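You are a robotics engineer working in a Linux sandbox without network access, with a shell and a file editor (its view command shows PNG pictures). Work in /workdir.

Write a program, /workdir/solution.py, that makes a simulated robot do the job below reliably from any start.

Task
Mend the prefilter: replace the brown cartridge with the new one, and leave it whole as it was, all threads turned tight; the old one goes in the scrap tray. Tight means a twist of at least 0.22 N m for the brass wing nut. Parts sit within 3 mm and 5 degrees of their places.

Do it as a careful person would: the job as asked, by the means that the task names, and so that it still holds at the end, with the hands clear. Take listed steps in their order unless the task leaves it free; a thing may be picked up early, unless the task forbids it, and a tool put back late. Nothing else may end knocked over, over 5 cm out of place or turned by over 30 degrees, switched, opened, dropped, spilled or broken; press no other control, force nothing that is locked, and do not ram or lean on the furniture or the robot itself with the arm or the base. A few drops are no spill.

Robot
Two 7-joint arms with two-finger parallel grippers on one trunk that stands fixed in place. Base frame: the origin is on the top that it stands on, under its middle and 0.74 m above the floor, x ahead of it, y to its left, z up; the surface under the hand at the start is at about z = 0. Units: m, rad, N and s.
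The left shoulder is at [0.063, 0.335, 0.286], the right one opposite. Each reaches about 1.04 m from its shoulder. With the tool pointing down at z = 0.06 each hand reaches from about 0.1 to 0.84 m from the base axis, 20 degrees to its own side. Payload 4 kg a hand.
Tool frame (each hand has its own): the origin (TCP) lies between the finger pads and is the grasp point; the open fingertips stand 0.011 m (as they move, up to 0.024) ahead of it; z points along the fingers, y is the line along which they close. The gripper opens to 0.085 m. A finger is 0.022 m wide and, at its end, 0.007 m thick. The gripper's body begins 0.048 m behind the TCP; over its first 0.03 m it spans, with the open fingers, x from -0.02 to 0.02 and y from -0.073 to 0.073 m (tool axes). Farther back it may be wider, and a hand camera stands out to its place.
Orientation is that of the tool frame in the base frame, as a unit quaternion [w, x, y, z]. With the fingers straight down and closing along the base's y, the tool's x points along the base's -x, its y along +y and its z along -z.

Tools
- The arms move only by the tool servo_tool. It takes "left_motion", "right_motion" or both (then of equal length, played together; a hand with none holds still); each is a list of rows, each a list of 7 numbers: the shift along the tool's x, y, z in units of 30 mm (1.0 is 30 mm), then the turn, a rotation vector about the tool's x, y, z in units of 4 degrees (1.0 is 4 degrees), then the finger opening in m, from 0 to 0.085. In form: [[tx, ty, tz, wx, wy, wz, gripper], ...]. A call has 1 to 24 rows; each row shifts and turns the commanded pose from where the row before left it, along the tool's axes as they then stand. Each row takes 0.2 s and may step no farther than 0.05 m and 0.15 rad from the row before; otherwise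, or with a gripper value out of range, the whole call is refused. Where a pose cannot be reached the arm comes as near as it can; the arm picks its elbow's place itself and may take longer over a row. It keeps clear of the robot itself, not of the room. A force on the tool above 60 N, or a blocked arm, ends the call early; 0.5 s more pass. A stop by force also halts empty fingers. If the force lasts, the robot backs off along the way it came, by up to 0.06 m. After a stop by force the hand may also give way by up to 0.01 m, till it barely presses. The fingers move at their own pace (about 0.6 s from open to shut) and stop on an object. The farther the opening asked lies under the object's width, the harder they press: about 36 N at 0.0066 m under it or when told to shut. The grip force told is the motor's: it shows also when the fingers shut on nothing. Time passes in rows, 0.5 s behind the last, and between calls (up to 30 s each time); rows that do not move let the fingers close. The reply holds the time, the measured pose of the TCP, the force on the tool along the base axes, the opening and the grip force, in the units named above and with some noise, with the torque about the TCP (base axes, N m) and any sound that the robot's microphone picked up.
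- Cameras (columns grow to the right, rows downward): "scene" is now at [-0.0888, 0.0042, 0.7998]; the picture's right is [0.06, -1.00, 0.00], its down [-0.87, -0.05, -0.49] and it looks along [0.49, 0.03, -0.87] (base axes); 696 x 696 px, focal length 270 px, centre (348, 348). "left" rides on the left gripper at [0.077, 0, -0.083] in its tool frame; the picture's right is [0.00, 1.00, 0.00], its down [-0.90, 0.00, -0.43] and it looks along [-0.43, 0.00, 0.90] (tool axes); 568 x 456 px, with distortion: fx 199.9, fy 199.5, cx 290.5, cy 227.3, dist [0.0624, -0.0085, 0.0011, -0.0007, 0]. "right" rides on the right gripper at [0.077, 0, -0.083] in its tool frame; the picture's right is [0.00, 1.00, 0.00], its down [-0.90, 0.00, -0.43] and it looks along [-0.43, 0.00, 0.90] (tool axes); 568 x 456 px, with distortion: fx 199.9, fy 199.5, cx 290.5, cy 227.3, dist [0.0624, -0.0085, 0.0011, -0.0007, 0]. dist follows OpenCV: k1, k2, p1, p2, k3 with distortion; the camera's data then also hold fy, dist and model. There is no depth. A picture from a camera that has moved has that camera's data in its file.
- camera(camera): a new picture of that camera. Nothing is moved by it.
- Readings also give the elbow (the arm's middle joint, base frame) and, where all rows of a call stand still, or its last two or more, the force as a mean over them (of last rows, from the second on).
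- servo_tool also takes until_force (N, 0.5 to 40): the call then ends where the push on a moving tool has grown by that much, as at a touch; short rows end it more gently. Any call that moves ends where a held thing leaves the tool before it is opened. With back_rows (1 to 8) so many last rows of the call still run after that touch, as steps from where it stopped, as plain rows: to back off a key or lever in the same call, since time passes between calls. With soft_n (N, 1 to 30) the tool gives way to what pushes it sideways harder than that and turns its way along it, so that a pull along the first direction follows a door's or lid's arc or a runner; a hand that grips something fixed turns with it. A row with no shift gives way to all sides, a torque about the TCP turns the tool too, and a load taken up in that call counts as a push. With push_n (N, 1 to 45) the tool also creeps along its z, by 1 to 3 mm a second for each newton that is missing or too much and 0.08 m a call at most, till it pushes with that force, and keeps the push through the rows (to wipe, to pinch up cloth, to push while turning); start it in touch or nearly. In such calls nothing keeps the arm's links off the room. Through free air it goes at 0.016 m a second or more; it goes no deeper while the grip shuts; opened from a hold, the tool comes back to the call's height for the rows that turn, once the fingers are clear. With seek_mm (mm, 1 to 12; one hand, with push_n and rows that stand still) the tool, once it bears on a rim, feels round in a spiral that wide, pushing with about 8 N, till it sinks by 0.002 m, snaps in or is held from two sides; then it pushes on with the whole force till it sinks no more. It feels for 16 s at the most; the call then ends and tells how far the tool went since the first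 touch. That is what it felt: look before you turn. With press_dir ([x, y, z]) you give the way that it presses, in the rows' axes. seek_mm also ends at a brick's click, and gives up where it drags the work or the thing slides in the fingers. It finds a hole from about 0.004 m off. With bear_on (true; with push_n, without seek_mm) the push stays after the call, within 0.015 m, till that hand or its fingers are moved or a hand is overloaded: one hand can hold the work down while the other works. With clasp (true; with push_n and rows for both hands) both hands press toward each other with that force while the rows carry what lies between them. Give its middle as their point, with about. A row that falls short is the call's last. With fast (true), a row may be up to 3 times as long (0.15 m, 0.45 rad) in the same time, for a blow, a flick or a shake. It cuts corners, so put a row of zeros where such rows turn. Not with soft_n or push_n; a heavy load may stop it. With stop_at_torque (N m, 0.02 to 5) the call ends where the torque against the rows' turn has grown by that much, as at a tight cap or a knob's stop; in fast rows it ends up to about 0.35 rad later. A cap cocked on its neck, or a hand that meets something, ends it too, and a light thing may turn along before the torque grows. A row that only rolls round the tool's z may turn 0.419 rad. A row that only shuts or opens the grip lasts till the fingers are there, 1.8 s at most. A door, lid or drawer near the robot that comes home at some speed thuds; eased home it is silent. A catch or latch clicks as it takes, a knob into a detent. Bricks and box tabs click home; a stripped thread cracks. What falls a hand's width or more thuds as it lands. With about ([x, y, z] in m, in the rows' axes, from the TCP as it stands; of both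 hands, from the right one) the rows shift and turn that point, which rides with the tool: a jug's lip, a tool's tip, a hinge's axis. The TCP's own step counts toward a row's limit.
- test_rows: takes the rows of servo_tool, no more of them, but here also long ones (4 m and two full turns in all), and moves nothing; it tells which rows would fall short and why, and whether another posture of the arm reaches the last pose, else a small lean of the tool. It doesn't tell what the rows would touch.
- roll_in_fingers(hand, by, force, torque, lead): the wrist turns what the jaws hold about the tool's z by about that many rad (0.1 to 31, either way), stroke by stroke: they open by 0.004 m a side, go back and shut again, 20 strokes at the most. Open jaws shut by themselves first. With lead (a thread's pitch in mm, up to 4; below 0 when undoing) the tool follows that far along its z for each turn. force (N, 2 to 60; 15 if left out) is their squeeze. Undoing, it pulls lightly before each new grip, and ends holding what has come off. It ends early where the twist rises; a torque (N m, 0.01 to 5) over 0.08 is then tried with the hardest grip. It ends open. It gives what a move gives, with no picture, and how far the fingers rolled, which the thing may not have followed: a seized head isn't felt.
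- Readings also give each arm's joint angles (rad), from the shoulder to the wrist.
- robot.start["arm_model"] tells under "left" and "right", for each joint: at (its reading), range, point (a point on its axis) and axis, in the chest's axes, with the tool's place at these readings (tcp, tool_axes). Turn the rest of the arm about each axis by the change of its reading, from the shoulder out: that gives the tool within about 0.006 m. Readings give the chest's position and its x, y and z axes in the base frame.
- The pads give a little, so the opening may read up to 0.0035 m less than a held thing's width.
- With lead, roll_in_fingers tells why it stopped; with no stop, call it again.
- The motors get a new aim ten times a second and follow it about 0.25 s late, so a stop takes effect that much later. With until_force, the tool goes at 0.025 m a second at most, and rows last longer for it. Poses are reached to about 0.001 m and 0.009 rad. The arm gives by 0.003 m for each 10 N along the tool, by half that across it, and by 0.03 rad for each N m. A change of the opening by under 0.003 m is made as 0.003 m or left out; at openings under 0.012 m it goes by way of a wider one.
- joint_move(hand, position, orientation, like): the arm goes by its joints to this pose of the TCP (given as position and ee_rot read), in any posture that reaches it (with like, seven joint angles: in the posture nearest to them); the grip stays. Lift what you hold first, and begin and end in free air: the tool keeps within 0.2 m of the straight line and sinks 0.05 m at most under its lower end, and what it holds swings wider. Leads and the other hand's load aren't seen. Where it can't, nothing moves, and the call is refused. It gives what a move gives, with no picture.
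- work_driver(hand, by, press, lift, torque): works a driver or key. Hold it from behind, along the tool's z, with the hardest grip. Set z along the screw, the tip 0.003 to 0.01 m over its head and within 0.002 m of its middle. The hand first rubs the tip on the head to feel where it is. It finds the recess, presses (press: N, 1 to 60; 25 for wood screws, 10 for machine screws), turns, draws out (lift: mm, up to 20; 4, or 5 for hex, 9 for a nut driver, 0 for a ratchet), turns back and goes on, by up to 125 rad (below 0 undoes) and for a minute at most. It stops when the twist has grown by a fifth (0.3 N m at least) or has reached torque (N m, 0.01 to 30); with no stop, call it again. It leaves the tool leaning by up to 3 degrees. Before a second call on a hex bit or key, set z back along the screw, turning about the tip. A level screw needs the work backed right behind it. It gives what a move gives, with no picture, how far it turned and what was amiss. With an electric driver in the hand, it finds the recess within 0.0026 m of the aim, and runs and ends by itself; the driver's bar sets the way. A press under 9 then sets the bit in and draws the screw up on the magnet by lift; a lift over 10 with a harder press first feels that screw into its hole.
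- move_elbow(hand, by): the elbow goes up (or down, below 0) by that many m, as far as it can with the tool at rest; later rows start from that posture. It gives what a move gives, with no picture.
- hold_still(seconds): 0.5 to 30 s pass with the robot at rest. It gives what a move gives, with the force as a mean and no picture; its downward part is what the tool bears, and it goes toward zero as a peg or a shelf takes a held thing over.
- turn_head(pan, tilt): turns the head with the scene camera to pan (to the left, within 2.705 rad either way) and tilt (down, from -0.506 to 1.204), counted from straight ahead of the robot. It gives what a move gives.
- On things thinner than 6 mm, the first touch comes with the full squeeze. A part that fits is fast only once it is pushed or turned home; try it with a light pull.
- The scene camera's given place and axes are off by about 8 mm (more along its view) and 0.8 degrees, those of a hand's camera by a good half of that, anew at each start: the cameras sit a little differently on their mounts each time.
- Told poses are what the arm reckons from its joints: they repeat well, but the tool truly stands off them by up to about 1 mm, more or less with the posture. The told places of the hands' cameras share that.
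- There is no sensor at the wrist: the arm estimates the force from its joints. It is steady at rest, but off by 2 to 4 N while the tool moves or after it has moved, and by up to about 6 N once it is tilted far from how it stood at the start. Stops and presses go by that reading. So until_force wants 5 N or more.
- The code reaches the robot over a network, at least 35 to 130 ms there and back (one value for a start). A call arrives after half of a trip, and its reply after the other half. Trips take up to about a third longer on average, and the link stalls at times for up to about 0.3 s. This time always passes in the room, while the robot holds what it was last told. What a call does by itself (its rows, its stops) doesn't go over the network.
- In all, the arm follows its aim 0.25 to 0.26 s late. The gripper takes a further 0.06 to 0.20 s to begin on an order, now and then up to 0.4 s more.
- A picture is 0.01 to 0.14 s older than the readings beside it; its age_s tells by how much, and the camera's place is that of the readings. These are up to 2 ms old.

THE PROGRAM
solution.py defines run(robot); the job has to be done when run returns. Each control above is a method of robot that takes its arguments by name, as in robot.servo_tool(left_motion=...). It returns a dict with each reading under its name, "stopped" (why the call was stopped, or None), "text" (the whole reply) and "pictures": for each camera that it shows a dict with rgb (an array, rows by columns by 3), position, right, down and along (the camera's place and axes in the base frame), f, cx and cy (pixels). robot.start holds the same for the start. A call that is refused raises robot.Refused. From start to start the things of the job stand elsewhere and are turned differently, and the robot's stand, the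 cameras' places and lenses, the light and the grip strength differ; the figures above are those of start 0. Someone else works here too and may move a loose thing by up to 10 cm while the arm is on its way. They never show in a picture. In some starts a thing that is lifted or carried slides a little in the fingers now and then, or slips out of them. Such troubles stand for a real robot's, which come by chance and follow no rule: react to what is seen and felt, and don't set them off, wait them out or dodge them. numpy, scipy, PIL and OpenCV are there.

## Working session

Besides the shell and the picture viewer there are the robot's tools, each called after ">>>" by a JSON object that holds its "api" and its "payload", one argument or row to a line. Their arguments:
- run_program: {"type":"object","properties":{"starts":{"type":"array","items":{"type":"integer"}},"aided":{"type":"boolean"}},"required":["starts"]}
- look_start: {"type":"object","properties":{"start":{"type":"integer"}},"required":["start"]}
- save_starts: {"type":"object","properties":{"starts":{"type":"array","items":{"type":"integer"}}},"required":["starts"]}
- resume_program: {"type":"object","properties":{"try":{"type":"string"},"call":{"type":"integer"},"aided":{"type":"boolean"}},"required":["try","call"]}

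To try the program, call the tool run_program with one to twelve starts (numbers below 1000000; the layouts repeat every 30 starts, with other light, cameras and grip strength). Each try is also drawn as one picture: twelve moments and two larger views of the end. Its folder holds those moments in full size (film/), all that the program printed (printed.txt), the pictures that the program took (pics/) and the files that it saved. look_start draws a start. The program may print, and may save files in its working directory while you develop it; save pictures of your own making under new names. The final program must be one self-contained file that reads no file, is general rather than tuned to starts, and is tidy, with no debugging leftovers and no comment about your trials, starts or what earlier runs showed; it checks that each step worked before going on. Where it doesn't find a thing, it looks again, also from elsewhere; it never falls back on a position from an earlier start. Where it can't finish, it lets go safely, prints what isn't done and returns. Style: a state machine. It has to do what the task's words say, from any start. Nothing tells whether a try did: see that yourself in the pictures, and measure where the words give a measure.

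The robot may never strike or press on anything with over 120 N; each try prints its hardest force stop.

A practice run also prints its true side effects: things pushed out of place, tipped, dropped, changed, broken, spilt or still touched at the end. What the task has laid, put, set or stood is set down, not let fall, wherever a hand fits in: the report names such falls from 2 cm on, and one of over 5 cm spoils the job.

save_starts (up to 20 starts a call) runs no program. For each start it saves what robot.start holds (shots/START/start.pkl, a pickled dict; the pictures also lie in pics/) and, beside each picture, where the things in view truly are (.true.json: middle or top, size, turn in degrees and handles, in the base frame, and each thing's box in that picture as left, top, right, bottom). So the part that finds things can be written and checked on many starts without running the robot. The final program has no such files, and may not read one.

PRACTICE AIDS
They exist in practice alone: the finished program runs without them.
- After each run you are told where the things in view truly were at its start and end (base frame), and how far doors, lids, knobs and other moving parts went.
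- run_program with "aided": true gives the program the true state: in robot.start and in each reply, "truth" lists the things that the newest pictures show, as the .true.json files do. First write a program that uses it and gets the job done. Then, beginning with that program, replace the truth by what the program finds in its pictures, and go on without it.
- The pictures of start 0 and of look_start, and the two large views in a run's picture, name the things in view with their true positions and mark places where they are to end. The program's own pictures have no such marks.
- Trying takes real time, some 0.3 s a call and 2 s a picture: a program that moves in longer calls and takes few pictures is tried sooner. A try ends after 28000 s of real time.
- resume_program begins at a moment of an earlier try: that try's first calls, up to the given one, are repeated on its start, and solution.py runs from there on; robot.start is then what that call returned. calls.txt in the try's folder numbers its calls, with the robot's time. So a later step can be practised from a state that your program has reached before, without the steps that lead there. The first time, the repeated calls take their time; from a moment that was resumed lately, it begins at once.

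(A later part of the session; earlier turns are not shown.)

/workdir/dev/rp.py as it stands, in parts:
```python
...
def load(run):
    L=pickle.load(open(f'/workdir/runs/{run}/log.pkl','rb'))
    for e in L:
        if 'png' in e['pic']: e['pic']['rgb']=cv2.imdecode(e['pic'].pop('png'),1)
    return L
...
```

```bash
cd /workdir; sed -n 860,1320p dev/main.py
```

```text
        return self.decide

    def park(self):
        """Set the held part down: where it is if there is room, else on a free stretch of the table."""
        part, hold, arm = self.part, self.hold, self.hold.arm
        obstacles = self.obstacles()
        poses = [Pose(hold.source.xy, hold.source.yaw + turn, hold.grip.result) for turn in circle(12)]
        for pose in sorted(poses, key=lambda pose: -self.park_merit(obstacles, pose)):
            place, axes = hold.tool_pose(part, pose)
            above = at(place, max(place[2] + LIFT, arm.place[2]))
            if self.park_merit(obstacles, pose) > 0.02 and arm.can_glide(obstacles, above, axes):
                arm.rise(above[2])
                arm.move(above, axes)
                return self.set_down(pose)

        spots = level_grid(self.axis, 0.0, 0.45, 0.025).reshape(-1, 3)
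        worth = np.minimum(obstacles.query(spots)[0], 0.11) - 0.1 * apart(spots, self.axis)
        for user in (arm, self.right):
            worth -= abs(apart(spots, user.shoulder) - 0.42) > 0.14
        options = [(worth[i], Pose(spots[i, :2], yaw, hold.grip.result))
                   for i in np.argsort(-worth)[:16] for yaw in circle(12)]
        merits = [value + self.park_merit(obstacles, pose) for value, pose in options]
        if max(merits) == -math.inf:
            raise Trouble(f"there is no free place for the {part.name}")
        pose = options[np.argmax(merits)][1]
        arm.go(*hold.tool_pose(part, pose, LIFT), part.carry)
        return self.set_down(pose)

    def scrap(self):
        """Put the old cartridge in the tray, after a fresh look at where the tray is."""
        hold = self.hold
        for _ in range(3):
            obstacles = self.obstacles([(self.tray.xy, 0.12)])
            spots = self.tray_spots(hold)
            if not spots:
                return self.decide
            pose = max(spots, key=lambda spot: self.put_merit(obstacles, spot))
            place, axes = hold.tool_pose(OLD, pose)
            hold.arm.go(at(place, OLD.carry), axes, OLD.carry)
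            self.locate_tray([self.look(hold.arm.name), self.look("scene")])
            if apart(self.tray.xy, pose.xy) < 0.02:
                hold.arm.lower(place[2] + LIFT)
                return self.set_down(pose)
        raise Trouble("the tray keeps moving")

    def mount(self):
        """Thread the held part on the rod, down to its seat."""
        part, hold, arm = self.part, self.hold, self.right
        obstacles = self.obstacles([(self.axis, 0.06)])
        poses = [Pose(self.axis, yaw, floor=part.seat) for yaw in circle(24)]
        pose = max(poses, key=lambda option: self.put_merit(obstacles, option))
        place, axes = hold.tool_pose(part, pose)
        arm.go(at(place, part.grip + ROD_TOP + 0.012), axes, part.carry)
        arm.move(arm.place, within=0.0007)
        for attempt in range(4):
            if arm.feel_down(place[2] - 0.012, 7) and abs(arm.place[2] - place[2]) < 0.0045:
                self.release(OPEN if part is not NUT else 0.05)
                self.on_rod.add(part)
                return self.decide
            if attempt == 3 or arm.read("position")[2] < place[2] - 0.0045:
                break
            arm.play(arm.rows_grip(0.0) * 2, push_n=8, seek_mm=5)
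            arm.adopt_pose()
            arm.move(arm.place + 0.002 * UP)
        raise Trouble(f"the {part.name} did not come down on its seat")

    def tighten(self):
        """Run the nut down by half turns till it bears, then draw it tight."""
        arm = self.right
        self.straddle_nut(NUT_HOME + NUT.grip + 0.001, -FLATS)
        rest, bears = arm.axes, False
        while not bears and self.half_turns < self.thread + 6:
            arm.play(arm.rows_grip(0.07) + arm.rows_round(PI))
            bears = arm.play(arm.rows_grip(0.0) + arm.rows_round(-PI, pace=0.2), stop_at_torque=0.7)
            self.check_width(arm, NUT.width)
            self.half_turns += 1
        twist = self.draw_tight(arm) if bears else 0.0
        arm.fingers(0.07)
        arm.rise(ROD_TOP + 0.05)
        arm.move(arm.place, rest)
        if bears and twist < TIGHT / 2:
            self.half_turns -= 1
            raise Trouble("the nut is not tight yet")
        if not bears or self.half_turns < self.thread - 2:
            self.steps[:1] = [*TAKE_APART, (NEW, TABLE), *BUILD_UP]
            raise Trouble("the nut did not run down as far as it came up")
        print(f"The nut took a twist of {twist:.2f} N m.")
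        self.doubt(OLD)
        return self.tick_off

    def take_stock(self):
        """After a slip: see whether the part fell on the rod."""
        part = self.part
        self.hold = None
        for arm in self.arms:
            arm.fingers(OPEN)
        self.hints.pop(part, None)
        view = self.peer(self.axis, SAFE_HEIGHT, 0.0)
        face = Pattern(part.seat + part.face, part.rim, 0, ((part.colour, True, band(1.3 * part.bore, part.rim)),))
        if search([view], face, self.axis, 0.004, 0.0005)[0][0] > 0.6:
            self.on_rod.add(part)
            if self.goal == ROD and part is not NUT:
                self.steps.insert(0, (part, TABLE))
        return self.decide

    def back_off(self):
        """After a step that failed: get clear, and put down whatever is held."""
        for arm in self.arms:
            arm.adopt_pose()
            if arm.aim:
                arm.failures.append(arm.aim)
            if not arm.load:
                arm.fingers(min(OPEN, float(arm.read("opening")) + 0.03))
            arm.rise(self.part.carry if arm.load else SAFE_HEIGHT)
        return self.park if self.hold else self.decide

    def withdraw(self):
        for arm in self.arms:
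            arm.go_home()

    def give_up(self):
        """Set down what is held, clear the hands and tell what is left undone."""
        for move in (self.park, self.let_go, self.withdraw):
            try:
                if self.hold or move == self.withdraw:
                    move()
            except (Trouble, self.robot.Refused) as trouble:
                print(f"{move.__name__}: {trouble}")
        for part, goal in dict.fromkeys(self.steps):
            if goal != TABLE:
                print(f"Not done: the {part.name} is not yet safely {goal}.")

    # -------- seeing

    def look(self, camera):
        picture = self.robot.camera(camera=camera)["pictures"][camera]
        view = View(camera, picture, self.corrections[camera], self.wood[camera], self.leaflet)
        if self.wood[camera] is None:
            self.wood[camera] = view.wood
        self.views = [*self.views[-24:], view]
        return view

    def overview(self, wide):
        """Pictures from the head and both hands; if wide, from more places over the table."""
        for arm in reversed(self.arms):
            arm.go_home()
            arm.fingers(OPEN)
        self.robot.turn_head(pan=-0.1, tilt=1.1)
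        views = [self.look(camera) for camera in self.corrections]
        stations = [(self.right, xy) for xy in ((0.45, -0.35), (0.42, -0.05), (0.22, -0.1), (0.2, -0.6))]
        for arm, xy in stations + [(self.left, (0.42, 0.12)), (self.left, (0.2, 0.15))] if wide else []:
            for yaw in (-PI / 2, PI / 2):
                if arm.posture(at(xy, 0.4), tool_axes(yaw)) is not None:
                    self.engage(arm, OPEN).go(at(xy, 0.4), tool_axes(yaw))
                    views.append(self.look(arm.name))
        return views

    def calibrate(self, xy):
        """Sight the rod's tip from all round: that fixes the rod and the right camera's mount."""
        arm, views, marks = self.right, [], []
        azimuth = math.atan2(*(xy - arm.shoulder[:2])[::-1])
        stations = ((0.0, -1.1), (1.0, -0.7), (0.0, -2.0), (1.0, -2.9), (0.0, 1.9), (1.0, 1.0))
        for number, (aside, turn) in enumerate(stations):
            yaw = azimuth + turn
            place = at(xy + (1 - aside) * CAMERA_OFFSET * heading(yaw), SAFE_HEIGHT)
            if arm.posture(place, tool_axes(yaw)) is None:
                continue
            arm.go(place, tool_axes(yaw))
            for low in (False, True):
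                if low and marks:
                    arm.lower(ROD_TOP + 0.05)
                elif low or number % 2 == 0 and marks:
                    continue
                view = self.look(arm.name)
                mark = find_bore(view, NUT, at(xy, NUT_HOME + NUT.face), 0.015 if marks else 0.04, "gold")
                if mark is not None:
                    views.append(view)
                    marks.append(mark)
                    xy = np.mean(marks, 0)[:2]
            if number == 2 and not marks:
                return False
        if len(marks) < 5:
            return False
        correction, axis, misfit = fit_mount(views, marks)
        if misfit > 0.8:
            return False
        self.corrections[arm.name], self.axis = correction, axis
        return True

    def peer(self, xy, z, aside):
        """A picture from a hand at about height z whose camera is that far aside of xy."""
        obstacles, options = self.obstacles(), []
        for arm, cost in ((self.right, 0.0), (self.left, 0.05)):
            for yaw in circle(24):
                for height in np.arange(z, SAFE_HEIGHT + 0.001, 0.04):
                    place = at(xy + (CAMERA_OFFSET - aside) * heading(yaw), height)
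                    merit = arm.merit(obstacles, place, tool_axes(yaw), OPEN)
                    risk = 1.0 if merit < 0.01 and height < SAFE_HEIGHT - 0.04 else 0.0
                    options.append((merit - cost - risk - 0.15 * (height - z), arm, place, tool_axes(yaw)))
        merit, arm, place, axes = max(options, key=lambda option: option[0])
        if merit == -math.inf:
            raise Trouble("no hand can look at that place")
        self.engage(arm, OPEN).go(place, axes)
        return self.look(arm.name)

    def guesses(self, part):
        yield from self.hints.pop(part, [])
        for wide in (False, True):
            views = self.overview(wide) + [self.peer(self.axis, SAFE_HEIGHT, CAMERA_OFFSET)]
            yield from self.candidates(part, views)[:4]

    def candidates(self, part, views):
        """The likeliest places of a part, taking its ways of resting in turn."""
        ranked = []
        for _, pattern in part.looks:
            fits = search(views, pattern, WORKSPACE, 0.6, 0.004, count=8, turns=12)
            ranked += enumerate(xy for score, xy, _ in fits if score > 0.03 and self.plausible(xy))
        places = []
        for _, xy in sorted(ranked, key=lambda entry: entry[0]):
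            if all(apart(xy, place) > 0.06 for place in places):
                places.append(xy)
        return places

    def plausible(self, xy):
        """Whether a loose part could rest there within a hand's reach."""
        along, across = abs((xy - self.axis) @ attitude(self.pipes, 0.0)[:2, :2])
        on_filter = max(along, across) < 0.04 or along < 0.125 and across < 0.014
        reach = min(apart(xy, arm.shoulder) for arm in self.arms)
        return not on_filter and 0.08 < reach < 0.68 and apart(xy, (0, 0)) > 0.06

    def examine(self, part, xy):
        """The pose of the part if it rests near xy, from pairs of pictures taken over it."""
        for _ in range(4):
            views = [self.peer(xy, SAFE_HEIGHT, aside) for aside in (0.0, CAMERA_OFFSET)]
            fits = [(*fit, tilt) for tilt, pattern in part.looks
                    for fit in search(views, pattern, xy, 0.14, 0.002, count=3) if self.plausible(fit[1])]
            score, found, yaw, tilt = max(fits, key=lambda fit: fit[0], default=(0, xy, 0, 0))
            if score < 0.15:
                return None
            steady, xy = apart(found, xy) < 0.04, found
            if steady:
                break
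        if part is OLD:
            self.locate_tray(views)
        pose = Pose(xy, yaw, tilt, TRAY_FLOOR if self.in_tray(xy, 0.0) else 0.0)
        if part is NUT:
            return self.examine_nut(pose)
        if tilt == LYING:
            view = self.peer(xy, 0.16, 0.0)
            _, xy, yaw = search([view], dict(part.looks)[LYING], xy, 0.015, 0.001, turns=90)[0]
        return replace(pose, xy=xy, yaw=yaw)

    def examine_nut(self, pose):
        """From close by. A bore that faces up is higher when the nut stands on its wings."""
        above = self.peer(pose.xy, 0.08, 0.0)
        near = at(pose.xy, pose.floor + (NUT.face + NUT.height) / 2)
        first = find_bore(above, NUT, near, 0.015)
        if first is None:
            score, xy, yaw = search([above], NUT_LYING, pose.xy, 0.015, 0.0005, turns=60)[0]
            return replace(pose, xy=xy, yaw=yaw, tilt=LYING) if score > 0.3 else None
        aslant = self.peer(first[:2], 0.08, CAMERA_OFFSET)
        second = find_bore(aslant, NUT, first, 0.012)
        if second is None:
            return None
        spread = above.slope(first) - aslant.slope(second)
        higher = (second - first)[:2] @ spread / (spread @ spread)
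        xy = first[:2] + higher * above.slope(first)
        wings = replace(NUT_WINGS, z=near[2] + higher)
        yaw = search([above], wings, xy, 0.001, 0.0005, turns=90)[0][2]
        return replace(pose, xy=xy, yaw=yaw, tilt=INVERTED if higher > 0 else STANDING)

    def centre_over(self, arm, part, pose):
        """Bring the hand over the bore of a standing part, looking till the part stays put."""
        for _ in range(4):
            bore = find_bore(self.look(arm.name), part, at(pose.xy, pose.floor + part.face), 0.015)
            if bore is None:
                return None
            steady, pose = apart(bore, pose.xy) < 0.0012, replace(pose, xy=bore[:2])
            arm.move(at(bore, arm.place[2]), within=0.0007)
            if steady:
                return pose
        return None

    def map_table(self):
        self.clutter = carve(self.views)
        if self.leaflet:
            self.clutter = self.leaflet.outline(self.clutter)

    def locate_leaflet(self):
        score, xy, yaw = search(self.views, LEAFLET_FOOT, WORKSPACE, 0.5, 0.007, turns=72)[0]
        if score > 0.25:
            self.leaflet = Leaflet(xy, yaw)
            for view in self.views:
                view.leaflet = self.leaflet

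    def locate_tray(self, views):
        score, xy, yaw = search(views, TRAY, self.tray.xy, 0.15, 0.004)[0]
        if score < 0.3:
            raise Trouble("the tray is not to be seen")
        self.tray = Pose(xy, yaw)

    def in_tray(self, xy, margin):
        return bool(np.all(abs((xy - self.tray.xy) @ attitude(self.tray.yaw, 0.0)[:2, :2]) < TRAY_INSIDE - margin))

    def doubt(self, part):
        """Have the part looked at again before it is counted on."""
        if part in self.poses:
            self.hints[part] = [self.poses.pop(part).xy]

    # -------- planning

    def obstacles(self, leave_out=()):
        """All that a hand must miss, as a tree of points, without the given columns."""
        columns = [(self.axis, DOME.radius, NUT_HOME), (np.array([-0.02, 0.0]), 0.055, 0.6)]
        columns += [(self.axis + along * heading(self.pipes), 0.012, 0.046) for along in np.arange(-0.12, 0.125, 0.02)]
        columns += [(self.axis + 0.045 * heading(self.pipes + PI / 4 + turn), 0.014, 0.03) for turn in circle(4)]
        columns += [(arm.shoulder, 0.05, 0.35) for arm in self.arms]
        columns += [item for part, pose in self.poses.items() for item in pose.footprint(part)]
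        points = np.concatenate([self.clutter, *(column(*item) for item in columns)])
        for xy, radius, *_ in leave_out:
            points = points[apart(points, xy) > radius + 0.01]
        return cKDTree(points)

    def readings(self, part, pose):
        """A lying cartridge or an inverted nut can be rolled over either way."""
        if pose.tilt == INVERTED or pose.tilt == LYING and part in (OLD, NEW):
            return [pose, replace(pose, yaw=pose.yaw + PI)]
        return [pose]

    def grips(self, part, pose):
        if pose.tilt == STANDING:
            return upright_grips(part, pose, (0.0, -0.3, 0.3, -0.55, 0.55))
        return lifting_grips(part, pose) + ([] if self.goal == SCRAP else righting_grips(part, pose))

    def choose_grip(self, grips, obstacles):
        """The best arm and grip. The right hand has the calibrated camera; the tray is the left's."""
        part, options = self.part, []
        for arm in self.arms:
            if self.goal == SCRAP:
                bonus = 0.0 if self.reaches_tray(arm) else -0.1
            else:
                bonus = -0.04 * (arm is self.left)
            options += [(arm.merit(obstacles, grip.place, grip.axes, grip.opening, part.carry) - grip.cost + bonus,
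                         arm, grip) for grip in grips]
        merit, arm, grip = max(options, key=lambda option: option[0])
        if merit == -math.inf:
            raise Trouble(f"the {part.name} is out of reach")
        return arm, grip

    def put_merit(self, obstacles, pose):
        part, hold = self.part, self.hold
        return hold.arm.merit(obstacles, *hold.tool_pose(part, pose), hold.grip.opening, part.carry)

    def park_merit(self, obstacles, pose):
        """The least of the room for the part, for putting it there and for taking it up again."""
        part = self.part
        room = min(obstacles.query(at(xy, 0.0))[0] - radius for xy, radius, _ in pose.footprint(part))
        grips = upright_grips(part, pose)[::3] if pose.tilt == STANDING else righting_grips(part, pose)
        regrip = max(self.right.merit(obstacles, grip.place, grip.axes, OPEN, part.carry) for grip in grips)
        return min(room, regrip, self.put_merit(obstacles, pose))

    def reaches_tray(self, arm):
        return 0.245 < apart(self.tray.xy, arm.shoulder) < 0.6 and apart(self.tray.xy, arm.neighbour) > 0.15

    def tray_spots(self, hold):
        """Poses of the old cartridge in the tray that the holding arm can reach."""
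        tilt = hold.grip.result
        yaws = self.tray.yaw + (PI / 2 + circle(2) if tilt == LYING else circle(24))
        nothing = cKDTree(np.full((1, 3), 9.0))
        poses = [Pose(self.tray.xy, yaw, tilt, TRAY_FLOOR) for yaw in yaws]
        return [pose for pose in poses if self.put_merit(nothing, pose) > -math.inf]

    def fit_to_mount(self, hold):
        return hold.grip.straight and hold.arm is self.right

    # -------- handling

    def engage(self, arm, opening):
        """Give the table to one arm."""
        for other in self.arms:
            if other is not arm:
                other.go_home()
        if arm.opening != opening:
            arm.rise(SAFE_HEIGHT)
            arm.fingers(opening)
        return arm

    def check_width(self, arm, width):
        if abs(arm.read("opening") - width) > 0.004:
            raise Trouble(f"the fingers closed to {arm.read('opening'):.3f} m, not on the {self.part.name}")

    def take(self, arm, grip, pose):
        """Check the grip, note how the part sits in it, and lift."""
        part = self.part
        self.check_width(arm, grip.width)
        frame = attitude(pose.yaw, pose.tilt)
        self.hold = Hold(arm, grip, pose, frame.T @ (grip.place - pose.middle(part)), frame.T @ grip.axes)
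        arm.load = grip.width
        self.on_rod.discard(part)
        for xy, radius, _ in pose.footprint(part):
            self.clutter = self.clutter[apart(self.clutter, xy) > radius + 0.01]
        arm.rise(part.carry if pose.floor == part.seat else arm.place[2] + LIFT)

    def release(self, opening):
        arm, self.hold = self.hold.arm, None
        arm.fingers(opening)
        return arm

    def set_down(self, pose):
        """Lower the held part till it rests, let go, and look whether it stays there."""
        part, hold = self.part, self.hold
        place, _ = hold.tool_pose(part, pose)
        if not hold.arm.feel_down(place[2] - 0.025, 7) or hold.arm.place[2] > place[2] + 0.012:
            self.clutter = np.concatenate([self.clutter, column(pose.xy, 0.01, 0.02)])
            raise Trouble(f"the {part.name} did not come to rest")
        arm = self.release(hold.grip.opening)
        self.hints[part] = [pose.xy]
        arm.rise(place[2] + HOVER)
        if hold.grip.straight:
            bore = find_bore(self.look(arm.name), part, at(pose.xy, pose.floor + part.face), 0.012)
            if bore is not None:
                self.poses[part] = replace(pose, xy=bore[:2])
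        return self.decide

    def let_go(self):
        self.hold.arm.feel_down(0.02, 7)
        self.release(OPEN).rise(SAFE_HEIGHT)

    def straddle_nut(self, z, flats):
        """Bring the open right hand round the nut's hub, at the clockwise end of a half turn."""
        arm, face = self.right, NUT_HOME + NUT.face + 0.004
        view = self.peer(self.axis, ROD_TOP + 0.05, 0.0)
        score, _, yaw = search([view], replace(NUT_WINGS, z=face), self.axis, 0.003, 0.0005, turns=90)[0]
        if score < 0.4:
            self.on_rod.discard(NUT)
            raise Trouble("the nut is not on the rod")
        place = at(self.axis, z)
        for turn in circle(2):
            axes = tool_axes(yaw + PI / 2 + flats + turn)
            angles = arm.posture(place, axes)
            if angles is not None and angles[6] < 0.42:
                self.engage(arm, 0.07).go(place, axes)
                arm.move(place, within=0.0007)
                return
        raise Trouble("the nut is out of reach")

    def draw_tight(self, arm):
        """Turn on in small steps; return the twist, as the drop of the reading on letting go."""
        for _ in range(12):
            arm.play(arm.rows_round(-0.05))
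            if arm.read("wrist_torque")[2] > TIGHT:
                break
        loaded = arm.read("wrist_torque")[2]
        arm.fingers(0.07)
        return loaded - arm.read("wrist_torque")[2]


def run(robot):
    Job(robot).run()
```

```bash
cd /workdir/dev; cat shim.py; cat build.sh; cat tr.sh; cat ed.py; cat rp.py; cat sv.py; ls ../runs | tail -30
```

```text
# ======== development shim (not part of the final program)
import pickle, os, time, traceback
_T={'wing nut':'brass wing nut','dome':'clear filter dome','brown cartridge':'brown cartridge','new cartridge':'cartridge'}
class _Robot:
    def __init__(s,r):
        s.r=r; s.start=r.start; s.Refused=r.Refused; s.log=[]; s.last=r.start; s.state=''; s.truth={}; s.job=None; s.drop=None; s.out=open('trace.txt','w')
    def say(s,*a): print(f"{s.last['time_s']:6.1f}",*a,file=s.out,flush=True)
    def camera(s,camera):
        r=s.r.camera(camera=camera)
        for t in r.get('truth') or []: s.truth[t['name']]=t
        p=dict(r['pictures'][camera]); p['png']=cv2.imencode('.png',p.pop('rgb'))[1]
        s.log.append(dict(tag=s.state,cam=camera,pic=p,truth=r.get('truth'),t=s.last['time_s'],part=s.job.part.name if s.job.steps else '',fix=s.job.corrections[camera],wood=s.job.wood[camera],caller=[f.name for f in traceback.extract_stack()[-6:-2]]))
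        return r
    def after(s,r):
        s.last=r
        extra=[l for l in r['text'].split('\n') if not l.startswith(('left_','right_','left j','right j','chest','head','time'))]
        if extra: s.say('   NOTE',' | '.join(extra)[:230])
        return r
    def joint_move(s,**k):
        j=s.job
        if j.hold and DROPS and s.plan is not None:
            s.carries+=1
            if s.carries in s.plan:
                rng=np.random.default_rng(s.seed+s.carries); arm=j.hold.arm
                p0=arm.read('position'); f=rng.uniform(0.25,0.9); d=(np.array(k['position'])-p0)*f; d[2]=0
                n=int(np.linalg.norm(d)/0.025)+1; R=Rotation.from_quat(np.roll(arm.read('ee_rot'),-1)).as_matrix()
                w=rng.normal(size=3)*[1.0,1.0,0]*(0.9 if j.part is NUT else 0.3)
                rows=[[*(R.T@d/n/0.03),0,0,0,0.0]]*n+[[*(R.T@d/n/0.03*0.3),*w,0.0]]*2+[[*(R.T@d/n/0.03*0.3),*w,0.085]]*2
                r=s.r.servo_tool(**{arm.name+'_motion':[[float(x) for x in q] for q in rows]}); r=dict(s.r.hold_still(seconds=1.5))
                r['stopped']='the held thing left the tool'; s.say('   DEV DROP',j.part.name); return s.after(r)
        r=s.after(s.r.joint_move(**k))
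        q=np.array(r[k['hand']+'_joint angles']); e=abs(q-k['like']).max()
        if e>0.5: s.say('   posture differs',q,np.round(k['like'],2))
        return r
    def servo_tool(s,**k): return s.after(s.r.servo_tool(**k))
    def turn_head(s,**k): return s.after(s.r.turn_head(**k))
    def hold_still(s,**k): return s.after(s.r.hold_still(**k))
def _pose_text(p): return None if p is None else f"{np.round(p.xy,4)} yaw {math.degrees(p.yaw):.0f} tilt {math.degrees(p.tilt):.0f}"
def _truth_text(r,part):
    t=r.truth.get(_T[part.name]); return t and f"{t['centre']} yaw {t['yaw']} tilt {t['tilt']}"
def run(robot):
    r=_Robot(robot); job=r.job=Job(r)
    r.seed=int(abs(robot.start['left_position'][0])*1e4+abs(robot.start['right_position'][1])*1e6); r.carries=0
    r.plan=DROPS(np.random.default_rng(r.seed)) if DROPS else None
    def wrap_state(name):
        f=getattr(job,name)
        def g():
            r.state=name; r.say(name,job.part.name if job.steps else ''); t=time.process_time()
            try: return f()
            except Exception as e: r.say('   TROUBLE',repr(e),np.round(job.right.read('position'),3),np.round(job.left.read('position'),3)); raise
            finally:
                if time.process_time()-t>8: r.say('   cpu',round(time.process_time()-t,1))
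        g.__name__=name; setattr(job,name,g)
    for n in 'survey find unscrew take_off pick park scrap mount tighten take_stock back_off withdraw'.split(): wrap_state(n)
    def spy(name,show):
        f=getattr(job,name)
        def g(*a,**k):
            o=f(*a,**k); r.say('  ',name,show(o,*a)); return o
        setattr(job,name,g)
    spy('examine',lambda o,part,xy:f"at {np.round(xy,3)} -> {_pose_text(o)} | true {_truth_text(r,part)}")
    spy('centre_over',lambda o,arm,part,pose:f"{_pose_text(o)} | true {_truth_text(r,part)}")
    spy('calibrate',lambda o,xy:f"{o} {job.axis} {np.round(job.corrections['right']*1e3,1)} | true {_truth_text(r,NUT)}")
    spy('choose_grip',lambda o,*a:f"{o[0].name} {np.round(o[1].place,3)} z {np.round(o[1].axes[:,2],2)} w {o[1].width} result {o[1].result:.1f} merit {o[0].merit(a[-1],o[1].place,o[1].axes,o[1].opening):.3f}")
    spy('set_down',lambda o,pose:f"{_pose_text(pose)} seen {_pose_text(job.poses.get(job.part))} | true {_truth_text(r,job.part)}")
    spy('check_width',lambda o,arm,w:f"{arm.read('opening')} z {arm.read('position')[2]:.4f} Tz {arm.read('wrist_torque')[2]}")
    spy('release',lambda o,*a:f"at {np.round(o.read('position'),4)}")
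    global search
    plain=search
    def search(views,pattern,*a,**k):
        o=plain(views,pattern,*a,**k); who=[f.name for f in traceback.extract_stack()[-4:-1] if f.name not in('<listcomp>','g')][-1]
        r.say('      search',who,f"z{pattern.z:.3f} n{len(views)}",' '.join(f"{s:.2f}@{x[0]:.3f},{x[1]:.3f}" for s,x,y in o[:3])); return o
    try: job.run()
    except Exception: print(traceback.format_exc()[-1200:])
    finally: search=plain; pickle.dump(r.log,open('log.pkl','wb')); r.say('end')
#!/bin/bash
# usage: build.sh '<DROPS expr>'
cd /workdir; cat dev/main.py dev/shim.py > solution.py; echo "DROPS=${1:-None}" >> solution.py; python -c "import ast;ast.parse(open('/workdir/solution.py').read())"
#!/bin/bash
# tr.sh run from to
awk -v a=${2:-0} -v b=${3:-99999} '$1>=a && $1<=b' /workdir/runs/$1/trace.txt | grep -v -e 'check_width 0.017' -e 'as much as was asked' | sed -e 's/; the commanded pose.*//' -e 's/  */ /g' | cut -c1-${4:-170}
import sys
class Ed:
    def __init__(s,p='/workdir/dev/main.py'): s.p=p; s.t=open(p).read()
    def r(s,a,b):
        assert s.t.count(a)==1,(s.t.count(a),a); s.t=s.t.replace(a,b)
    def between(s,a,b,new):
        assert s.t.count(a)==1,(s.t.count(a),a); i=s.t.index(a); j=s.t.index(b,i+len(a)); s.t=s.t[:i]+new+s.t[j:]
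    def save(s): open(s.p,'w').write(s.t)
import sys,pickle,glob,importlib.util,numpy as np,cv2
spec=importlib.util.spec_from_file_location('m','/workdir/dev/main.py'); m=importlib.util.module_from_spec(spec); sys.modules['m']=m; spec.loader.exec_module(m)
from data import tile,T
def load(run):
    L=pickle.load(open(f'/workdir/runs/{run}/log.pkl','rb'))
    for e in L:
        if 'png' in e['pic']: e['pic']['rgb']=cv2.imdecode(e['pic'].pop('png'),1)
    return L
def view(e,wood=None): return m.View(e['cam'],e['pic'],e.get('fix',np.zeros(6)),e.get('wood',wood),None)
def show(L,out,cols=4,scale=0.6):
    ims=[]
    for i,e in L:
        im=cv2.resize(e['pic']['rgb'],None,fx=scale,fy=scale,interpolation=cv2.INTER_AREA).copy()
        cv2.putText(im,f"{i} {e['tag']} {e.get('t',0):.0f}",(4,14),0,0.5,(255,255,0),1); ims.append(im)
    tile(ims,out,cols)
from rp import *
import math,os,time
def surveys(pre=('013','015','016','017')):
    for r in sorted(r for r in os.listdir('/workdir/runs') if r[:3] in pre):
        L=load(r); S=[e for e in L if e['tag'] in('survey','calib')]
        tr={}
        for e in L[::-1]:
            for t in e['truth'] or []: tr[t['name']]=t
        wood={}; V=[]
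        for e in S:
            v=m.View(e['cam'],e['pic'],np.zeros(6),wood.get(e['cam']),None); wood.setdefault(e['cam'],v.wood); V.append(v)
        yield r,V,tr,L
016_start14
016_start15
016_start16
016_start17
016_start18
016_start19
016_start20
016_start9
017_start0
017_start1
018_start0
018_start16
018_start21
018_start22
018_start23
018_start24
019_start23
020_start24
021_start24
022_start24
023_start24
024_start24
025_start2
025_start25
025_start26
025_start27
025_start28
025_start29
025_start3
025_start4
```

```bash
cd /workdir; ls runs/025_start25 runs/025_start25/film | head -50; dev/tr.sh 025_start25 0 420 | grep -v search | head -70
```

```text
runs/025_start25:
calls.txt
film
film.png
log.pkl
pics
printed.txt
solution.py
trace.txt

runs/025_start25/film:
00_0s.png
01_36s.png
02_91s.png
03_138s.png
04_226s.png
05_313s.png
06_470s.png
07_657s.png
08_823s.png
09_977s.png
10_1221s.png
11_1394s.png
 0.0 survey new cartridge
 76.6 calibrate True [0.21966598 0.00674566] [ 0.4 1.5 -1.9 8.9 3.2 -0.2] | true [0.219, 0.007, 0.204] yaw -45.0 tilt 0
 76.6 find new cartridge
 86.3 examine at [ 0.416 -0.2 ] -> [ 0.42 -0.204] yaw 0 tilt 0 | true [0.421, -0.202, 0.055] yaw -162.0 tilt 0
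 86.3 unscrew wing nut
 212.1 park wing nut
 231.6 release at [ 0.5695 -0.2177 0.0279]
 234.0 set_down [ 0.5697 -0.2183] yaw 0 tilt 0 seen [ 0.5697 -0.2176] yaw 0 tilt 0 | true [0.569, -0.218, 0.012] yaw 90.0 tilt 0
 234.0 take_off dome
 234.0 choose_grip right [0.22 0.007 0.196] z [-0. 0. -1.] w 0.035 result 0.0 merit 0.040
 250.1 check_width 0.035 z 0.1956 Tz 0.1
 253.5 park dome
 269.2 release at [ 0.3449 -0.3185 0.1505]
 271.8 set_down [ 0.3447 -0.3183] yaw 300 tilt 0 seen [ 0.3447 -0.3193] yaw 300 tilt 0 | true [0.344, -0.318, 0.074] yaw -104.0 tilt 0
 271.8 take_off brown cartridge
 271.8 choose_grip right [0.22 0.007 0.164] z [-0. 0. -1.] w 0.052 result 0.0 merit 0.040
 288.7 check_width 0.0517 z 0.1647 Tz -0.05
 292.0 scrap brown cartridge
 302.1 NOTE right hand out of reach, approached as far as the arm can: row 18 (row 18: the arm would meet the other arm; short by 0.006 m and 0.0 rad)
 302.1 TROUBLE Trouble('the right hand was held up on its way down') [0. 0.205 0.173] [0.28 0.27 0.45]
 302.1 back_off brown cartridge
 306.1 park brown cartridge
 306.1 TROUBLE Refused('it found no way there; nothing moved') [-0. 0.204 0.336] [0.28 0.27 0.45]
 306.1 back_off brown cartridge
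 307.3 park brown cartridge
 324.7 release at [ 0.495 -0.343 0.1116]
 327.0 set_down [ 0.4947 -0.3433] yaw 240 tilt 0 seen [ 0.4952 -0.3433] yaw 240 tilt 0 | true [0.495, -0.343, 0.055] yaw -166.0 tilt 0
 327.0 pick brown cartridge
 327.0 choose_grip right [ 0.495 -0.343 0.111] z [ 0. 0. -1.] w 0.052 result 0.0 merit 0.040
 341.0 centre_over [ 0.4952 -0.3433] yaw 240 tilt 0 | true [0.495, -0.343, 0.055] yaw -166.0 tilt 0
 346.0 check_width 0.0517 z 0.1112 Tz 0.06
 348.1 scrap brown cartridge
 351.7 DEV DROP brown cartridge
 362.1 TROUBLE Slipped('the part slipped out of the fingers') [0.153 0.029 0.335] [0.28 0.27 0.45]
 362.1 take_stock brown cartridge
 369.7 cpu 10.3
 369.7 find brown cartridge
```

```bash
cd /workdir; cat dev/data.py; ls shots | tr '\n' ' '; python - <<'E'
import json,glob
for s in range(30):
    f=glob.glob(f'/workdir/shots/{s}/pics/*scene*.true.json')
    if not f: continue
    d=json.load(open(f[0]))
    d=d if isinstance(d,list) else d.get('things',d)
    o={t['name']:t for t in d}
    def p(n):
        t=o.get(n); 
        return '      --      ' if not t else f"{(t.get('centre') or t.get('top'))[0]:.3f},{(t.get('centre') or t.get('top'))[1]:+.3f} {t.get('yaw',0):+4.0f}"
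    print(s,'nut',p('brass wing nut'),'new',p('cartridge'),'tray',p('scrap tray'),'tin',p('food tin'),'leaf',p('leaflet'))
E
```

```text
import pickle,glob,numpy as np,cv2
def logs(pats=('013_start1','013_start2','015_*')):
    out={}
    for p in pats:
        for f in sorted(glob.glob(f'/workdir/runs/{p}/log.pkl')): out[f.split('/')[-2]]=pickle.load(open(f,'rb'))
    return out
def tile(ims,out,cols):
    h=max(i.shape[0] for i in ims); w=max(i.shape[1] for i in ims); rows=(len(ims)+cols-1)//cols
    M=np.zeros((h*rows,w*cols,3),np.uint8)
    for k,i in enumerate(ims):
        if i.ndim==2: i=np.dstack([i]*3)
        M[k//cols*h:k//cols*h+i.shape[0],k%cols*w:k%cols*w+i.shape[1]]=i
    cv2.imwrite(out,M[...,::-1])
def T(e,n):
    for t in e['truth']:
        if t['name']==n: return t
0 1 10 11 12 13 14 15 16 17 18 19 2 20 21 22 23 24 25 26 27 28 29 3 4 5 6 7 8 9 0 nut 0.360,-0.100  -90 new 0.259,-0.210  +42 tray 0.340,+0.190  -90 tin 0.120,-0.080  -97 leaf 0.712,+0.025  -89
1 nut 0.255,-0.028  -45 new 0.551,-0.221  -23 tray       --       tin       --       leaf 0.493,+0.147  -57
2 nut 0.360,+0.000  -90 new 0.307,-0.202  -39 tray 0.340,+0.290  -90 tin       --       leaf 0.590,-0.108  -77
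3 nut 0.360,-0.100  -90 new 0.265,-0.243 +139 tray 0.340,+0.190  -90 tin 0.120,-0.080  -97 leaf 0.622,-0.139 -102
4 nut 0.210,-0.200  -90 new 0.297,-0.366 +118 tray       --       tin       --       leaf 0.445,-0.077 -105
5 nut 0.360,+0.000  -90 new 0.413,-0.221 -172 tray 0.340,+0.290  -90 tin 0.120,+0.020  -97 leaf 0.647,+0.128  -83
6 nut 0.219,+0.007  -45 new 0.295,-0.230  -41 tray       --       tin       --       leaf 0.469,+0.117  -36
7 nut 0.210,-0.150  -90 new 0.273,-0.296  -94 tray       --       tin       --       leaf 0.490,-0.175 -109
8 nut 0.360,-0.100  -90 new 0.238,-0.230  +49 tray 0.340,+0.190  -90 tin       --       leaf 0.593,-0.044 -111
9 nut 0.260,-0.200  -90 new 0.272,-0.455 -156 tray       --       tin       --       leaf 0.514,-0.252  -79
10 nut 0.360,+0.000  -90 new 0.382,-0.225 +154 tray 0.340,+0.290  -90 tin 0.120,+0.020  -97 leaf 0.612,-0.002 -109
11 nut 0.255,-0.028  -45 new 0.379,-0.148  +88 tray       --       tin       --       leaf 0.368,+0.267  -49
12 nut 0.360,-0.100  -90 new 0.455,-0.226  -55 tray 0.340,+0.190  -90 tin       --       leaf       --      
13 nut 0.310,-0.150  -90 new 0.175,-0.154  -31 tray 0.290,+0.140  -90 tin       --       leaf 0.604,-0.140  -97
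14 nut 0.255,-0.028  -45 new 0.401,-0.104 -138 tray       --       tin       --       leaf 0.373,+0.223  -63
15 nut 0.360,+0.000  -90 new 0.437,-0.369  +80 tray 0.340,+0.290  -90 tin 0.120,+0.020  -97 leaf 0.672,-0.094  -98
16 nut 0.210,-0.150  -90 new 0.066,-0.196 +103 tray       --       tin       --       leaf 0.519,-0.132  -81
17 nut 0.219,+0.007  -45 new 0.392,-0.110  -59 tray       --       tin       --       leaf 0.416,+0.263  -41
18 nut 0.360,-0.100  -90 new 0.456,-0.231  -19 tray 0.340,+0.190  -90 tin 0.120,-0.080  -97 leaf       --      
19 nut 0.360,-0.100  -90 new 0.389,-0.246  -61 tray 0.340,+0.190  -90 tin 0.120,-0.080  -97 leaf 0.617,-0.017  -75
20 nut 0.219,+0.007  -45 new 0.244,-0.111 +123 tray       --       tin       --       leaf 0.503,+0.128  -42
21 nut 0.360,-0.100  -90 new 0.268,-0.170  -53 tray 0.340,+0.190  -90 tin 0.120,-0.080  -97 leaf 0.645,+0.020  -73
22 nut 0.360,-0.100  -90 new 0.343,-0.251  -98 tray 0.340,+0.190  -90 tin       --       leaf 0.658,+0.012 -104
23 nut 0.360,+0.000  -90 new 0.386,-0.265  +74 tray 0.340,+0.290  -90 tin 0.120,+0.020  -97 leaf 0.638,+0.080  -84
24 nut 0.360,+0.000  -90 new 0.339,-0.190 +101 tray       --       tin 0.120,+0.020  -97 leaf       --      
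25 nut 0.219,+0.007  -45 new 0.421,-0.202 -162 tray       --       tin       --       leaf 0.475,+0.116  -63
26 nut 0.360,-0.100  -90 new 0.212,-0.235  -46 tray 0.340,+0.190  -90 tin       --       leaf       --      
27 nut 0.260,-0.150  -90 new 0.249,-0.353 -179 tray       --       tin       --       leaf 0.522,-0.186  -76
28 nut 0.360,-0.100  -90 new 0.476,-0.225  -86 tray 0.340,+0.190  -90 tin 0.120,-0.080  -97 leaf       --      
29 nut 0.360,-0.100  -90 new 0.418,-0.236  +83 tray 0.340,+0.190  -90 tin 0.120,-0.080  -97 leaf       --      
```

View /workdir/runs/025_start25/film/04_226s.png

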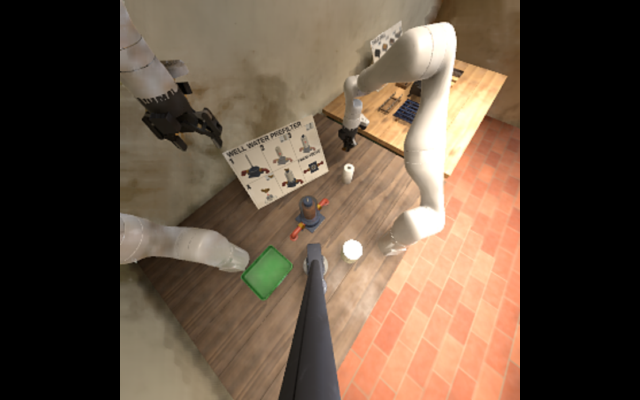

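```bash
cd /workdir; grep -n -E "^ *[0-9]+" runs/025_start25/calls.txt | awk 'NR>=95 && NR<=150' | cut -c1-150; python - <<'E'
import pickle,numpy as np
d=pickle.load(open('shots/25/start.pkl','rb'))
np.set_printoptions(precision=3,suppress=True)
for k,v in d['arm_model']['left'].items(): print(k,np.array(v))
print(d['left_joint angles'],d['left_elbow'],d['left_position'])
E
```

```text
95:95 237.7 s servo_tool
96:96 238.9 s servo_tool
97:97 242.0 s joint_move
98:98 245.8 s servo_tool
99:99 248.3 s servo_tool
100:100 250.1 s servo_tool
101:101 251.5 s servo_tool
102:102 253.5 s servo_tool
103:103 257.3 s joint_move
104:104 265.8 s servo_tool
105:105 268.0 s servo_tool
106:106 269.2 s servo_tool
107:107 270.7 s servo_tool
108:108 271.8 s servo_tool
109:109 271.9 s camera
110:110 273.4 s servo_tool
111:111 274.9 s servo_tool
112:112 275.9 s servo_tool
113:113 279.4 s joint_move
114:114 284.4 s servo_tool
115:115 286.9 s servo_tool
116:116 288.7 s servo_tool
117:117 290.1 s servo_tool
118:118 292.0 s servo_tool
119:119 294.6 s joint_move
120:120 294.7 s camera
121:121 294.9 s camera
122:122 302.1 s servo_tool
123:123 303.6 s servo_tool
124:124 305.2 s servo_tool
125:125 306.1 s servo_tool
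126:126 307.3 s servo_tool
127:127 312.7 s joint_move
128:128 321.3 s servo_tool
129:129 323.5 s servo_tool
130:130 324.7 s servo_tool
131:131 326.0 s servo_tool
132:132 327.0 s servo_tool
133:133 327.1 s camera
134:134 328.7 s servo_tool
135:135 330.5 s servo_tool
136:136 331.9 s servo_tool
137:137 332.8 s joint_move
138:138 339.9 s servo_tool
139:139 340.1 s camera
140:140 341.0 s servo_tool
141:141 341.8 s servo_tool
142:142 344.3 s servo_tool
143:143 346.0 s servo_tool
144:144 347.3 s servo_tool
145:145 348.1 s servo_tool
146:146 349.6 s servo_tool
147:147 351.7 s servo_tool
148:148 360.0 s servo_tool
149:149 362.1 s hold_still
150:150 363.0 s servo_tool
at [ 0.409 -0.004 -0.092  1.447 -0.002  1.695  2.638]
range [[-3.054  3.054]
 [-2.199  2.199]
 [-3.054  3.054]
 [ 0.035  2.531]
 [-3.054  3.054]
 [-2.042  2.042]
 [-3.054  3.054]]
point [[ 0.06   0.33  -0.128]
 [ 0.062  0.335  0.   ]
 [ 0.064  0.341  0.21 ]
 [ 0.06   0.336  0.421]
 [ 0.238  0.231  0.447]
 [ 0.33   0.18   0.461]
 [ 0.331  0.18   0.293]]
axis [[ 0.     0.    -1.   ]
 [ 0.398  0.917  0.   ]
 [-0.004  0.002  1.   ]
 [ 0.48   0.877  0.   ]
 [ 0.87  -0.477  0.127]
 [ 0.481  0.877 -0.002]
 [ 0.003 -0.004 -1.   ]]
slides [False False False False False False False]
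tcp [0.331 0.179 0.151]
tool_axes [[-1.    -0.002 -0.003]
 [-0.002  1.    -0.004]
 [ 0.003 -0.004 -1.   ]]
[0.41, -0.003, -0.093, 1.447, -0.002, 1.695, 2.637] [0.06, 0.3361, 0.707] [0.3309, 0.1792, 0.4371]
```

```bash
cd /workdir; echo == 27; dev/tr.sh 025_start27 270 480 | grep -v search | head -40; echo == 3; dev/tr.sh 025_start3 330 9999 | tail -14; tail -3 runs/025_start3/calls.txt; cat runs/025_start3/printed.txt | tail -5
```

```text
== 27
 270.1 check_width 0.0349 z 0.1960 Tz -0.07
 273.5 park dome
 288.4 release at [ 0.3596 -0.3234 0.1506]
 290.8 set_down [ 0.3595 -0.3237] yaw 300 tilt 0 seen [ 0.359 -0.3242] yaw 300 tilt 0 | true [0.359, -0.325, 0.074] yaw -152.0 tilt 0
 290.8 take_off brown cartridge
 290.8 choose_grip left [ 0.26 -0.149 0.164] z [-0. 0. -1.] w 0.052 result 0.0 merit 0.040
 314.6 check_width 0.0515 z 0.1651 Tz 0.19
 317.9 scrap brown cartridge
 317.9 DEV DROP brown cartridge
 323.3 TROUBLE Slipped('the part slipped out of the fingers') [ 0.299 -0.47 0.45 ] [0.248 0.088 0.335]
 323.3 take_stock brown cartridge
 331.8 find brown cartridge
 375.1 examine at [0.316 0.148] -> [0.39 0.157] yaw 154 tilt 90 | true [0.39, 0.155, 0.025] yaw -114.0 tilt 90
 375.1 cpu 14.5
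 375.1 pick brown cartridge
 375.1 choose_grip left [0.39 0.157 0.031] z [-0. 0. -1.] w 0.052 result 1.6 merit 0.040
 413.8 check_width 0.0529 z 0.0321 Tz 0.01
 415.9 park brown cartridge
 438.4 release at [ 0.1597 -0.049 0.0319]
 440.6 set_down [ 0.1595 -0.0487] yaw 90 tilt 90 seen None | true [0.39, 0.155, 0.025] yaw -114.0 tilt 90
 440.6 find brown cartridge
 468.9 examine at [ 0.16 -0.049] -> [ 0.1585 -0.0487] yaw 92 tilt 90 | true [0.159, -0.05, 0.025] yaw -180.0 tilt 90
 468.9 pick brown cartridge
 468.9 choose_grip left [ 0.159 -0.049 0.031] z [-0. 0. -1.] w 0.052 result 1.6 merit 0.016
== 3
 340.8 park wing nut
 341.3 NOTE stopped in row 1 (right hand): the held thing left the tool
 341.3 TROUBLE Slipped('the part slipped out of the fingers') [0.137 0.095 0.051] [0.28 0.269 0.45 ]
 341.3 take_stock wing nut
 350.0 search take_stock z0.214 n1 0.00@0.347,-0.113
 350.0 find wing nut
 361.6 search candidates z0.012 n4 0.84@0.144,0.080 0.37@0.368,-0.048 0.24@0.272,0.256
 365.7 search examine z0.012 n2 0.90@0.144,0.080 0.24@0.134,-0.058 0.13@0.268,0.124
 380.6 search examine_nut z0.011 n1 0.47@0.143,0.077
 380.6 examine at [0.144 0.08 ] -> [0.1435 0.077 ] yaw 315 tilt 90 | true [0.144, 0.08, 0.01] yaw -142.0 tilt 133
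 380.6 pick wing nut
 380.6 choose_grip right [0.15 0.071 0.024] z [-0.4 0.4 -0.83] w 0.052 result 0.0 merit 0.036
 412.1 check_width 0.0518 z 0.0235 Tz 0.07
 415.9 park wing nut
172 412.1 s servo_tool
173 414.2 s servo_tool
174 415.9 s servo_tool
The new cartridge is on the table.
park: the part slipped out of the fingers
park: the part slipped out of the fingers
```

```bash
cd /workdir; echo == 26; dev/tr.sh 025_start26 230 420 | grep -v search | head -24; echo == 4; dev/tr.sh 025_start4 300 620 | head -60
```

```text
== 26
 257.5 examine at [0.124 0.048] -> [0.1285 0.047 ] yaw 258 tilt 90 | true [0.128, 0.048, 0.009] yaw -12.0 tilt 90
 257.5 pick wing nut
 257.5 choose_grip right [0.129 0.051 0.026] z [-0. 0. -1.] w 0.018 result 1.6 merit 0.019
 289.8 check_width 0.0187 z 0.0266 Tz 0.01
 291.7 park wing nut
 316.1 release at [ 0.4373 -0.3716 0.0267]
 318.3 set_down [ 0.4355 -0.3752] yaw 240 tilt 90 seen None | true [0.128, 0.048, 0.009] yaw -12.0 tilt 90
 318.3 find wing nut
 338.0 examine at [ 0.435 -0.375] -> [ 0.435 -0.3732] yaw 243 tilt 90 | true [0.436, -0.373, 0.009] yaw -27.0 tilt 90
 338.0 pick wing nut
 338.0 choose_grip right [ 0.431 -0.381 0.024] z [ 0.26 0.5 -0.83] w 0.052 result 0.0 merit 0.039
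 363.2 check_width 0.0516 z 0.0231 Tz 0.18
 365.4 park wing nut
 398.9 release at [0.4933 0.0123 0.0208]
 403.4 set_down [0.4855 0.0248] yaw 120 tilt 0 seen None | true [0.436, -0.373, 0.009] yaw -27.0 tilt 90
 403.4 find wing nut
== 4
 309.6 release at [0.1801 0.0903 0.1156]
 311.9 set_down [0.18 0.09] yaw 15 tilt 0 seen [0.184 0.0945] yaw 15 tilt 0 | true [0.181, 0.09, 0.059] yaw -81.0 tilt 0
 311.9 pick new cartridge
 311.9 choose_grip right [ 0.296 -0.368 0.111] z [-0. -0. -1.] w 0.052 result 0.0 merit 0.040
 329.9 centre_over [ 0.2975 -0.366 ] yaw 0 tilt 0 | true [0.297, -0.366, 0.055] yaw 118.0 tilt 0
 334.7 check_width 0.0515 z 0.1118 Tz -0.17
 336.6 mount new cartridge
 340.0 DEV DROP new cartridge
 344.7 TROUBLE Slipped('the part slipped out of the fingers') [ 0.227 -0.231 0.336] [0.28 0.27 0.45]
 344.7 take_stock new cartridge
 349.2 search take_stock z0.163 n1 0.00@0.207,-0.198
 349.2 find new cartridge
 359.8 search candidates z0.110 n4 0.23@0.108,-0.272 0.22@-0.048,-0.140 0.22@0.832,0.164
 359.8 search candidates z0.026 n4 0.36@0.144,-0.332 0.30@0.468,-0.256 0.26@-0.208,-0.092
 367.8 search examine z0.110 n2 0.24@-0.020,-0.052 0.23@-0.026,-0.224 0.22@-0.064,-0.150
 367.8 search examine z0.026 n2 0.35@-0.012,-0.034 0.26@-0.120,-0.254 0.21@-0.152,-0.134
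 377.6 TROUBLE Refused('it found no way there; nothing moved') [ 0.3 -0.47 0.45] [0.28 0.27 0.45]
 377.6 back_off new cartridge
 379.4 find new cartridge
 393.2 search candidates z0.110 n4 0.23@0.084,-0.296 0.22@0.832,0.164 0.22@-0.048,-0.140
 393.2 search candidates z0.026 n4 0.36@0.144,-0.332 0.30@0.468,-0.256 0.26@-0.212,-0.092
 402.5 search examine z0.110 n2 0.25@-0.020,-0.052 0.23@-0.026,-0.224 0.22@-0.064,-0.150
 402.5 search examine z0.026 n2 0.34@-0.014,-0.032 0.26@-0.120,-0.254 0.22@-0.174,-0.094
 412.4 TROUBLE Refused('it found no way there; nothing moved') [ 0.3 -0.47 0.45] [0.28 0.27 0.45]
 412.4 cpu 8.6
 412.4 back_off new cartridge
 414.0 find new cartridge
 420.9 search candidates z0.110 n4 0.23@0.108,-0.272 0.22@0.832,0.164 0.22@0.112,-0.364
 420.9 search candidates z0.026 n4 0.36@0.144,-0.332 0.29@0.468,-0.256 0.26@-0.208,-0.092
 428.9 search examine z0.110 n2 0.25@-0.022,-0.052 0.23@-0.020,-0.222 0.22@-0.064,-0.150
 428.9 search examine z0.026 n2 0.35@-0.012,-0.034 0.26@-0.120,-0.254 0.21@-0.172,-0.094
 438.8 TROUBLE Refused('it found no way there; nothing moved') [ 0.3 -0.47 0.45] [0.28 0.27 0.45]
 438.8 back_off new cartridge
 440.4 find new cartridge
 447.2 search candidates z0.110 n4 0.23@0.108,-0.272 0.22@0.832,0.164 0.22@-0.048,-0.140
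 447.2 search candidates z0.026 n4 0.36@0.144,-0.332 0.30@0.468,-0.256 0.26@-0.212,-0.092
 456.4 search examine z0.110 n2 0.24@-0.020,-0.052 0.23@-0.026,-0.224 0.22@-0.064,-0.150
 456.4 search examine z0.026 n2 0.34@-0.012,-0.034 0.26@-0.120,-0.256 0.22@-0.174,-0.092
 466.3 TROUBLE Refused('it found no way there; nothing moved') [ 0.3 -0.47 0.45] [0.28 0.27 0.45]
 466.3 back_off new cartridge
 467.9 find new cartridge
 474.7 search candidates z0.110 n4 0.23@0.108,-0.272 0.22@-0.048,-0.140 0.22@0.832,0.164
 474.7 search candidates z0.026 n4 0.35@0.144,-0.332 0.30@0.468,-0.256 0.26@-0.208,-0.092
 482.7 search examine z0.110 n2 0.24@-0.020,-0.052 0.23@-0.026,-0.224 0.22@-0.064,-0.150
 482.7 search examine z0.026 n2 0.35@-0.008,-0.034 0.26@-0.120,-0.256 0.21@-0.150,-0.134
 492.6 TROUBLE Refused('it found no way there; nothing moved') [ 0.3 -0.47 0.45] [0.28 0.27 0.45]
 492.6 back_off new cartridge
 494.2 find new cartridge
 501.0 search candidates z0.110 n4 0.23@0.084,-0.296 0.22@0.832,0.164 0.22@-0.048,-0.140
 501.0 search candidates z0.026 n4 0.36@0.144,-0.332 0.29@0.468,-0.256 0.26@-0.208,-0.092
 509.1 search examine z0.110 n2 0.24@-0.020,-0.052 0.23@-0.028,-0.224 0.22@-0.064,-0.150
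 509.1 search examine z0.026 n2 0.35@-0.018,-0.030 0.26@-0.118,-0.254 0.21@-0.152,-0.134
 518.8 TROUBLE Refused('it found no way there; nothing moved') [ 0.3 -0.469 0.45 ] [0.28 0.27 0.45]
 518.8 back_off new cartridge
 520.4 find new cartridge
 527.2 search candidates z0.110 n4 0.23@0.084,-0.296 0.22@0.832,0.164 0.22@-0.044,-0.140
 527.2 search candidates z0.026 n4 0.35@0.144,-0.332 0.30@0.468,-0.260 0.26@-0.208,-0.092
 536.5 search examine z0.110 n2 0.24@-0.020,-0.052 0.22@-0.020,-0.222 0.22@-0.062,-0.150
 536.5 search examine z0.026 n2 0.35@-0.014,-0.032 0.27@-0.120,-0.256 0.21@-0.172,-0.092
 546.4 TROUBLE Refused('it found no way there; nothing moved') [ 0.3 -0.47 0.45] [0.28 0.27 0.45]
```

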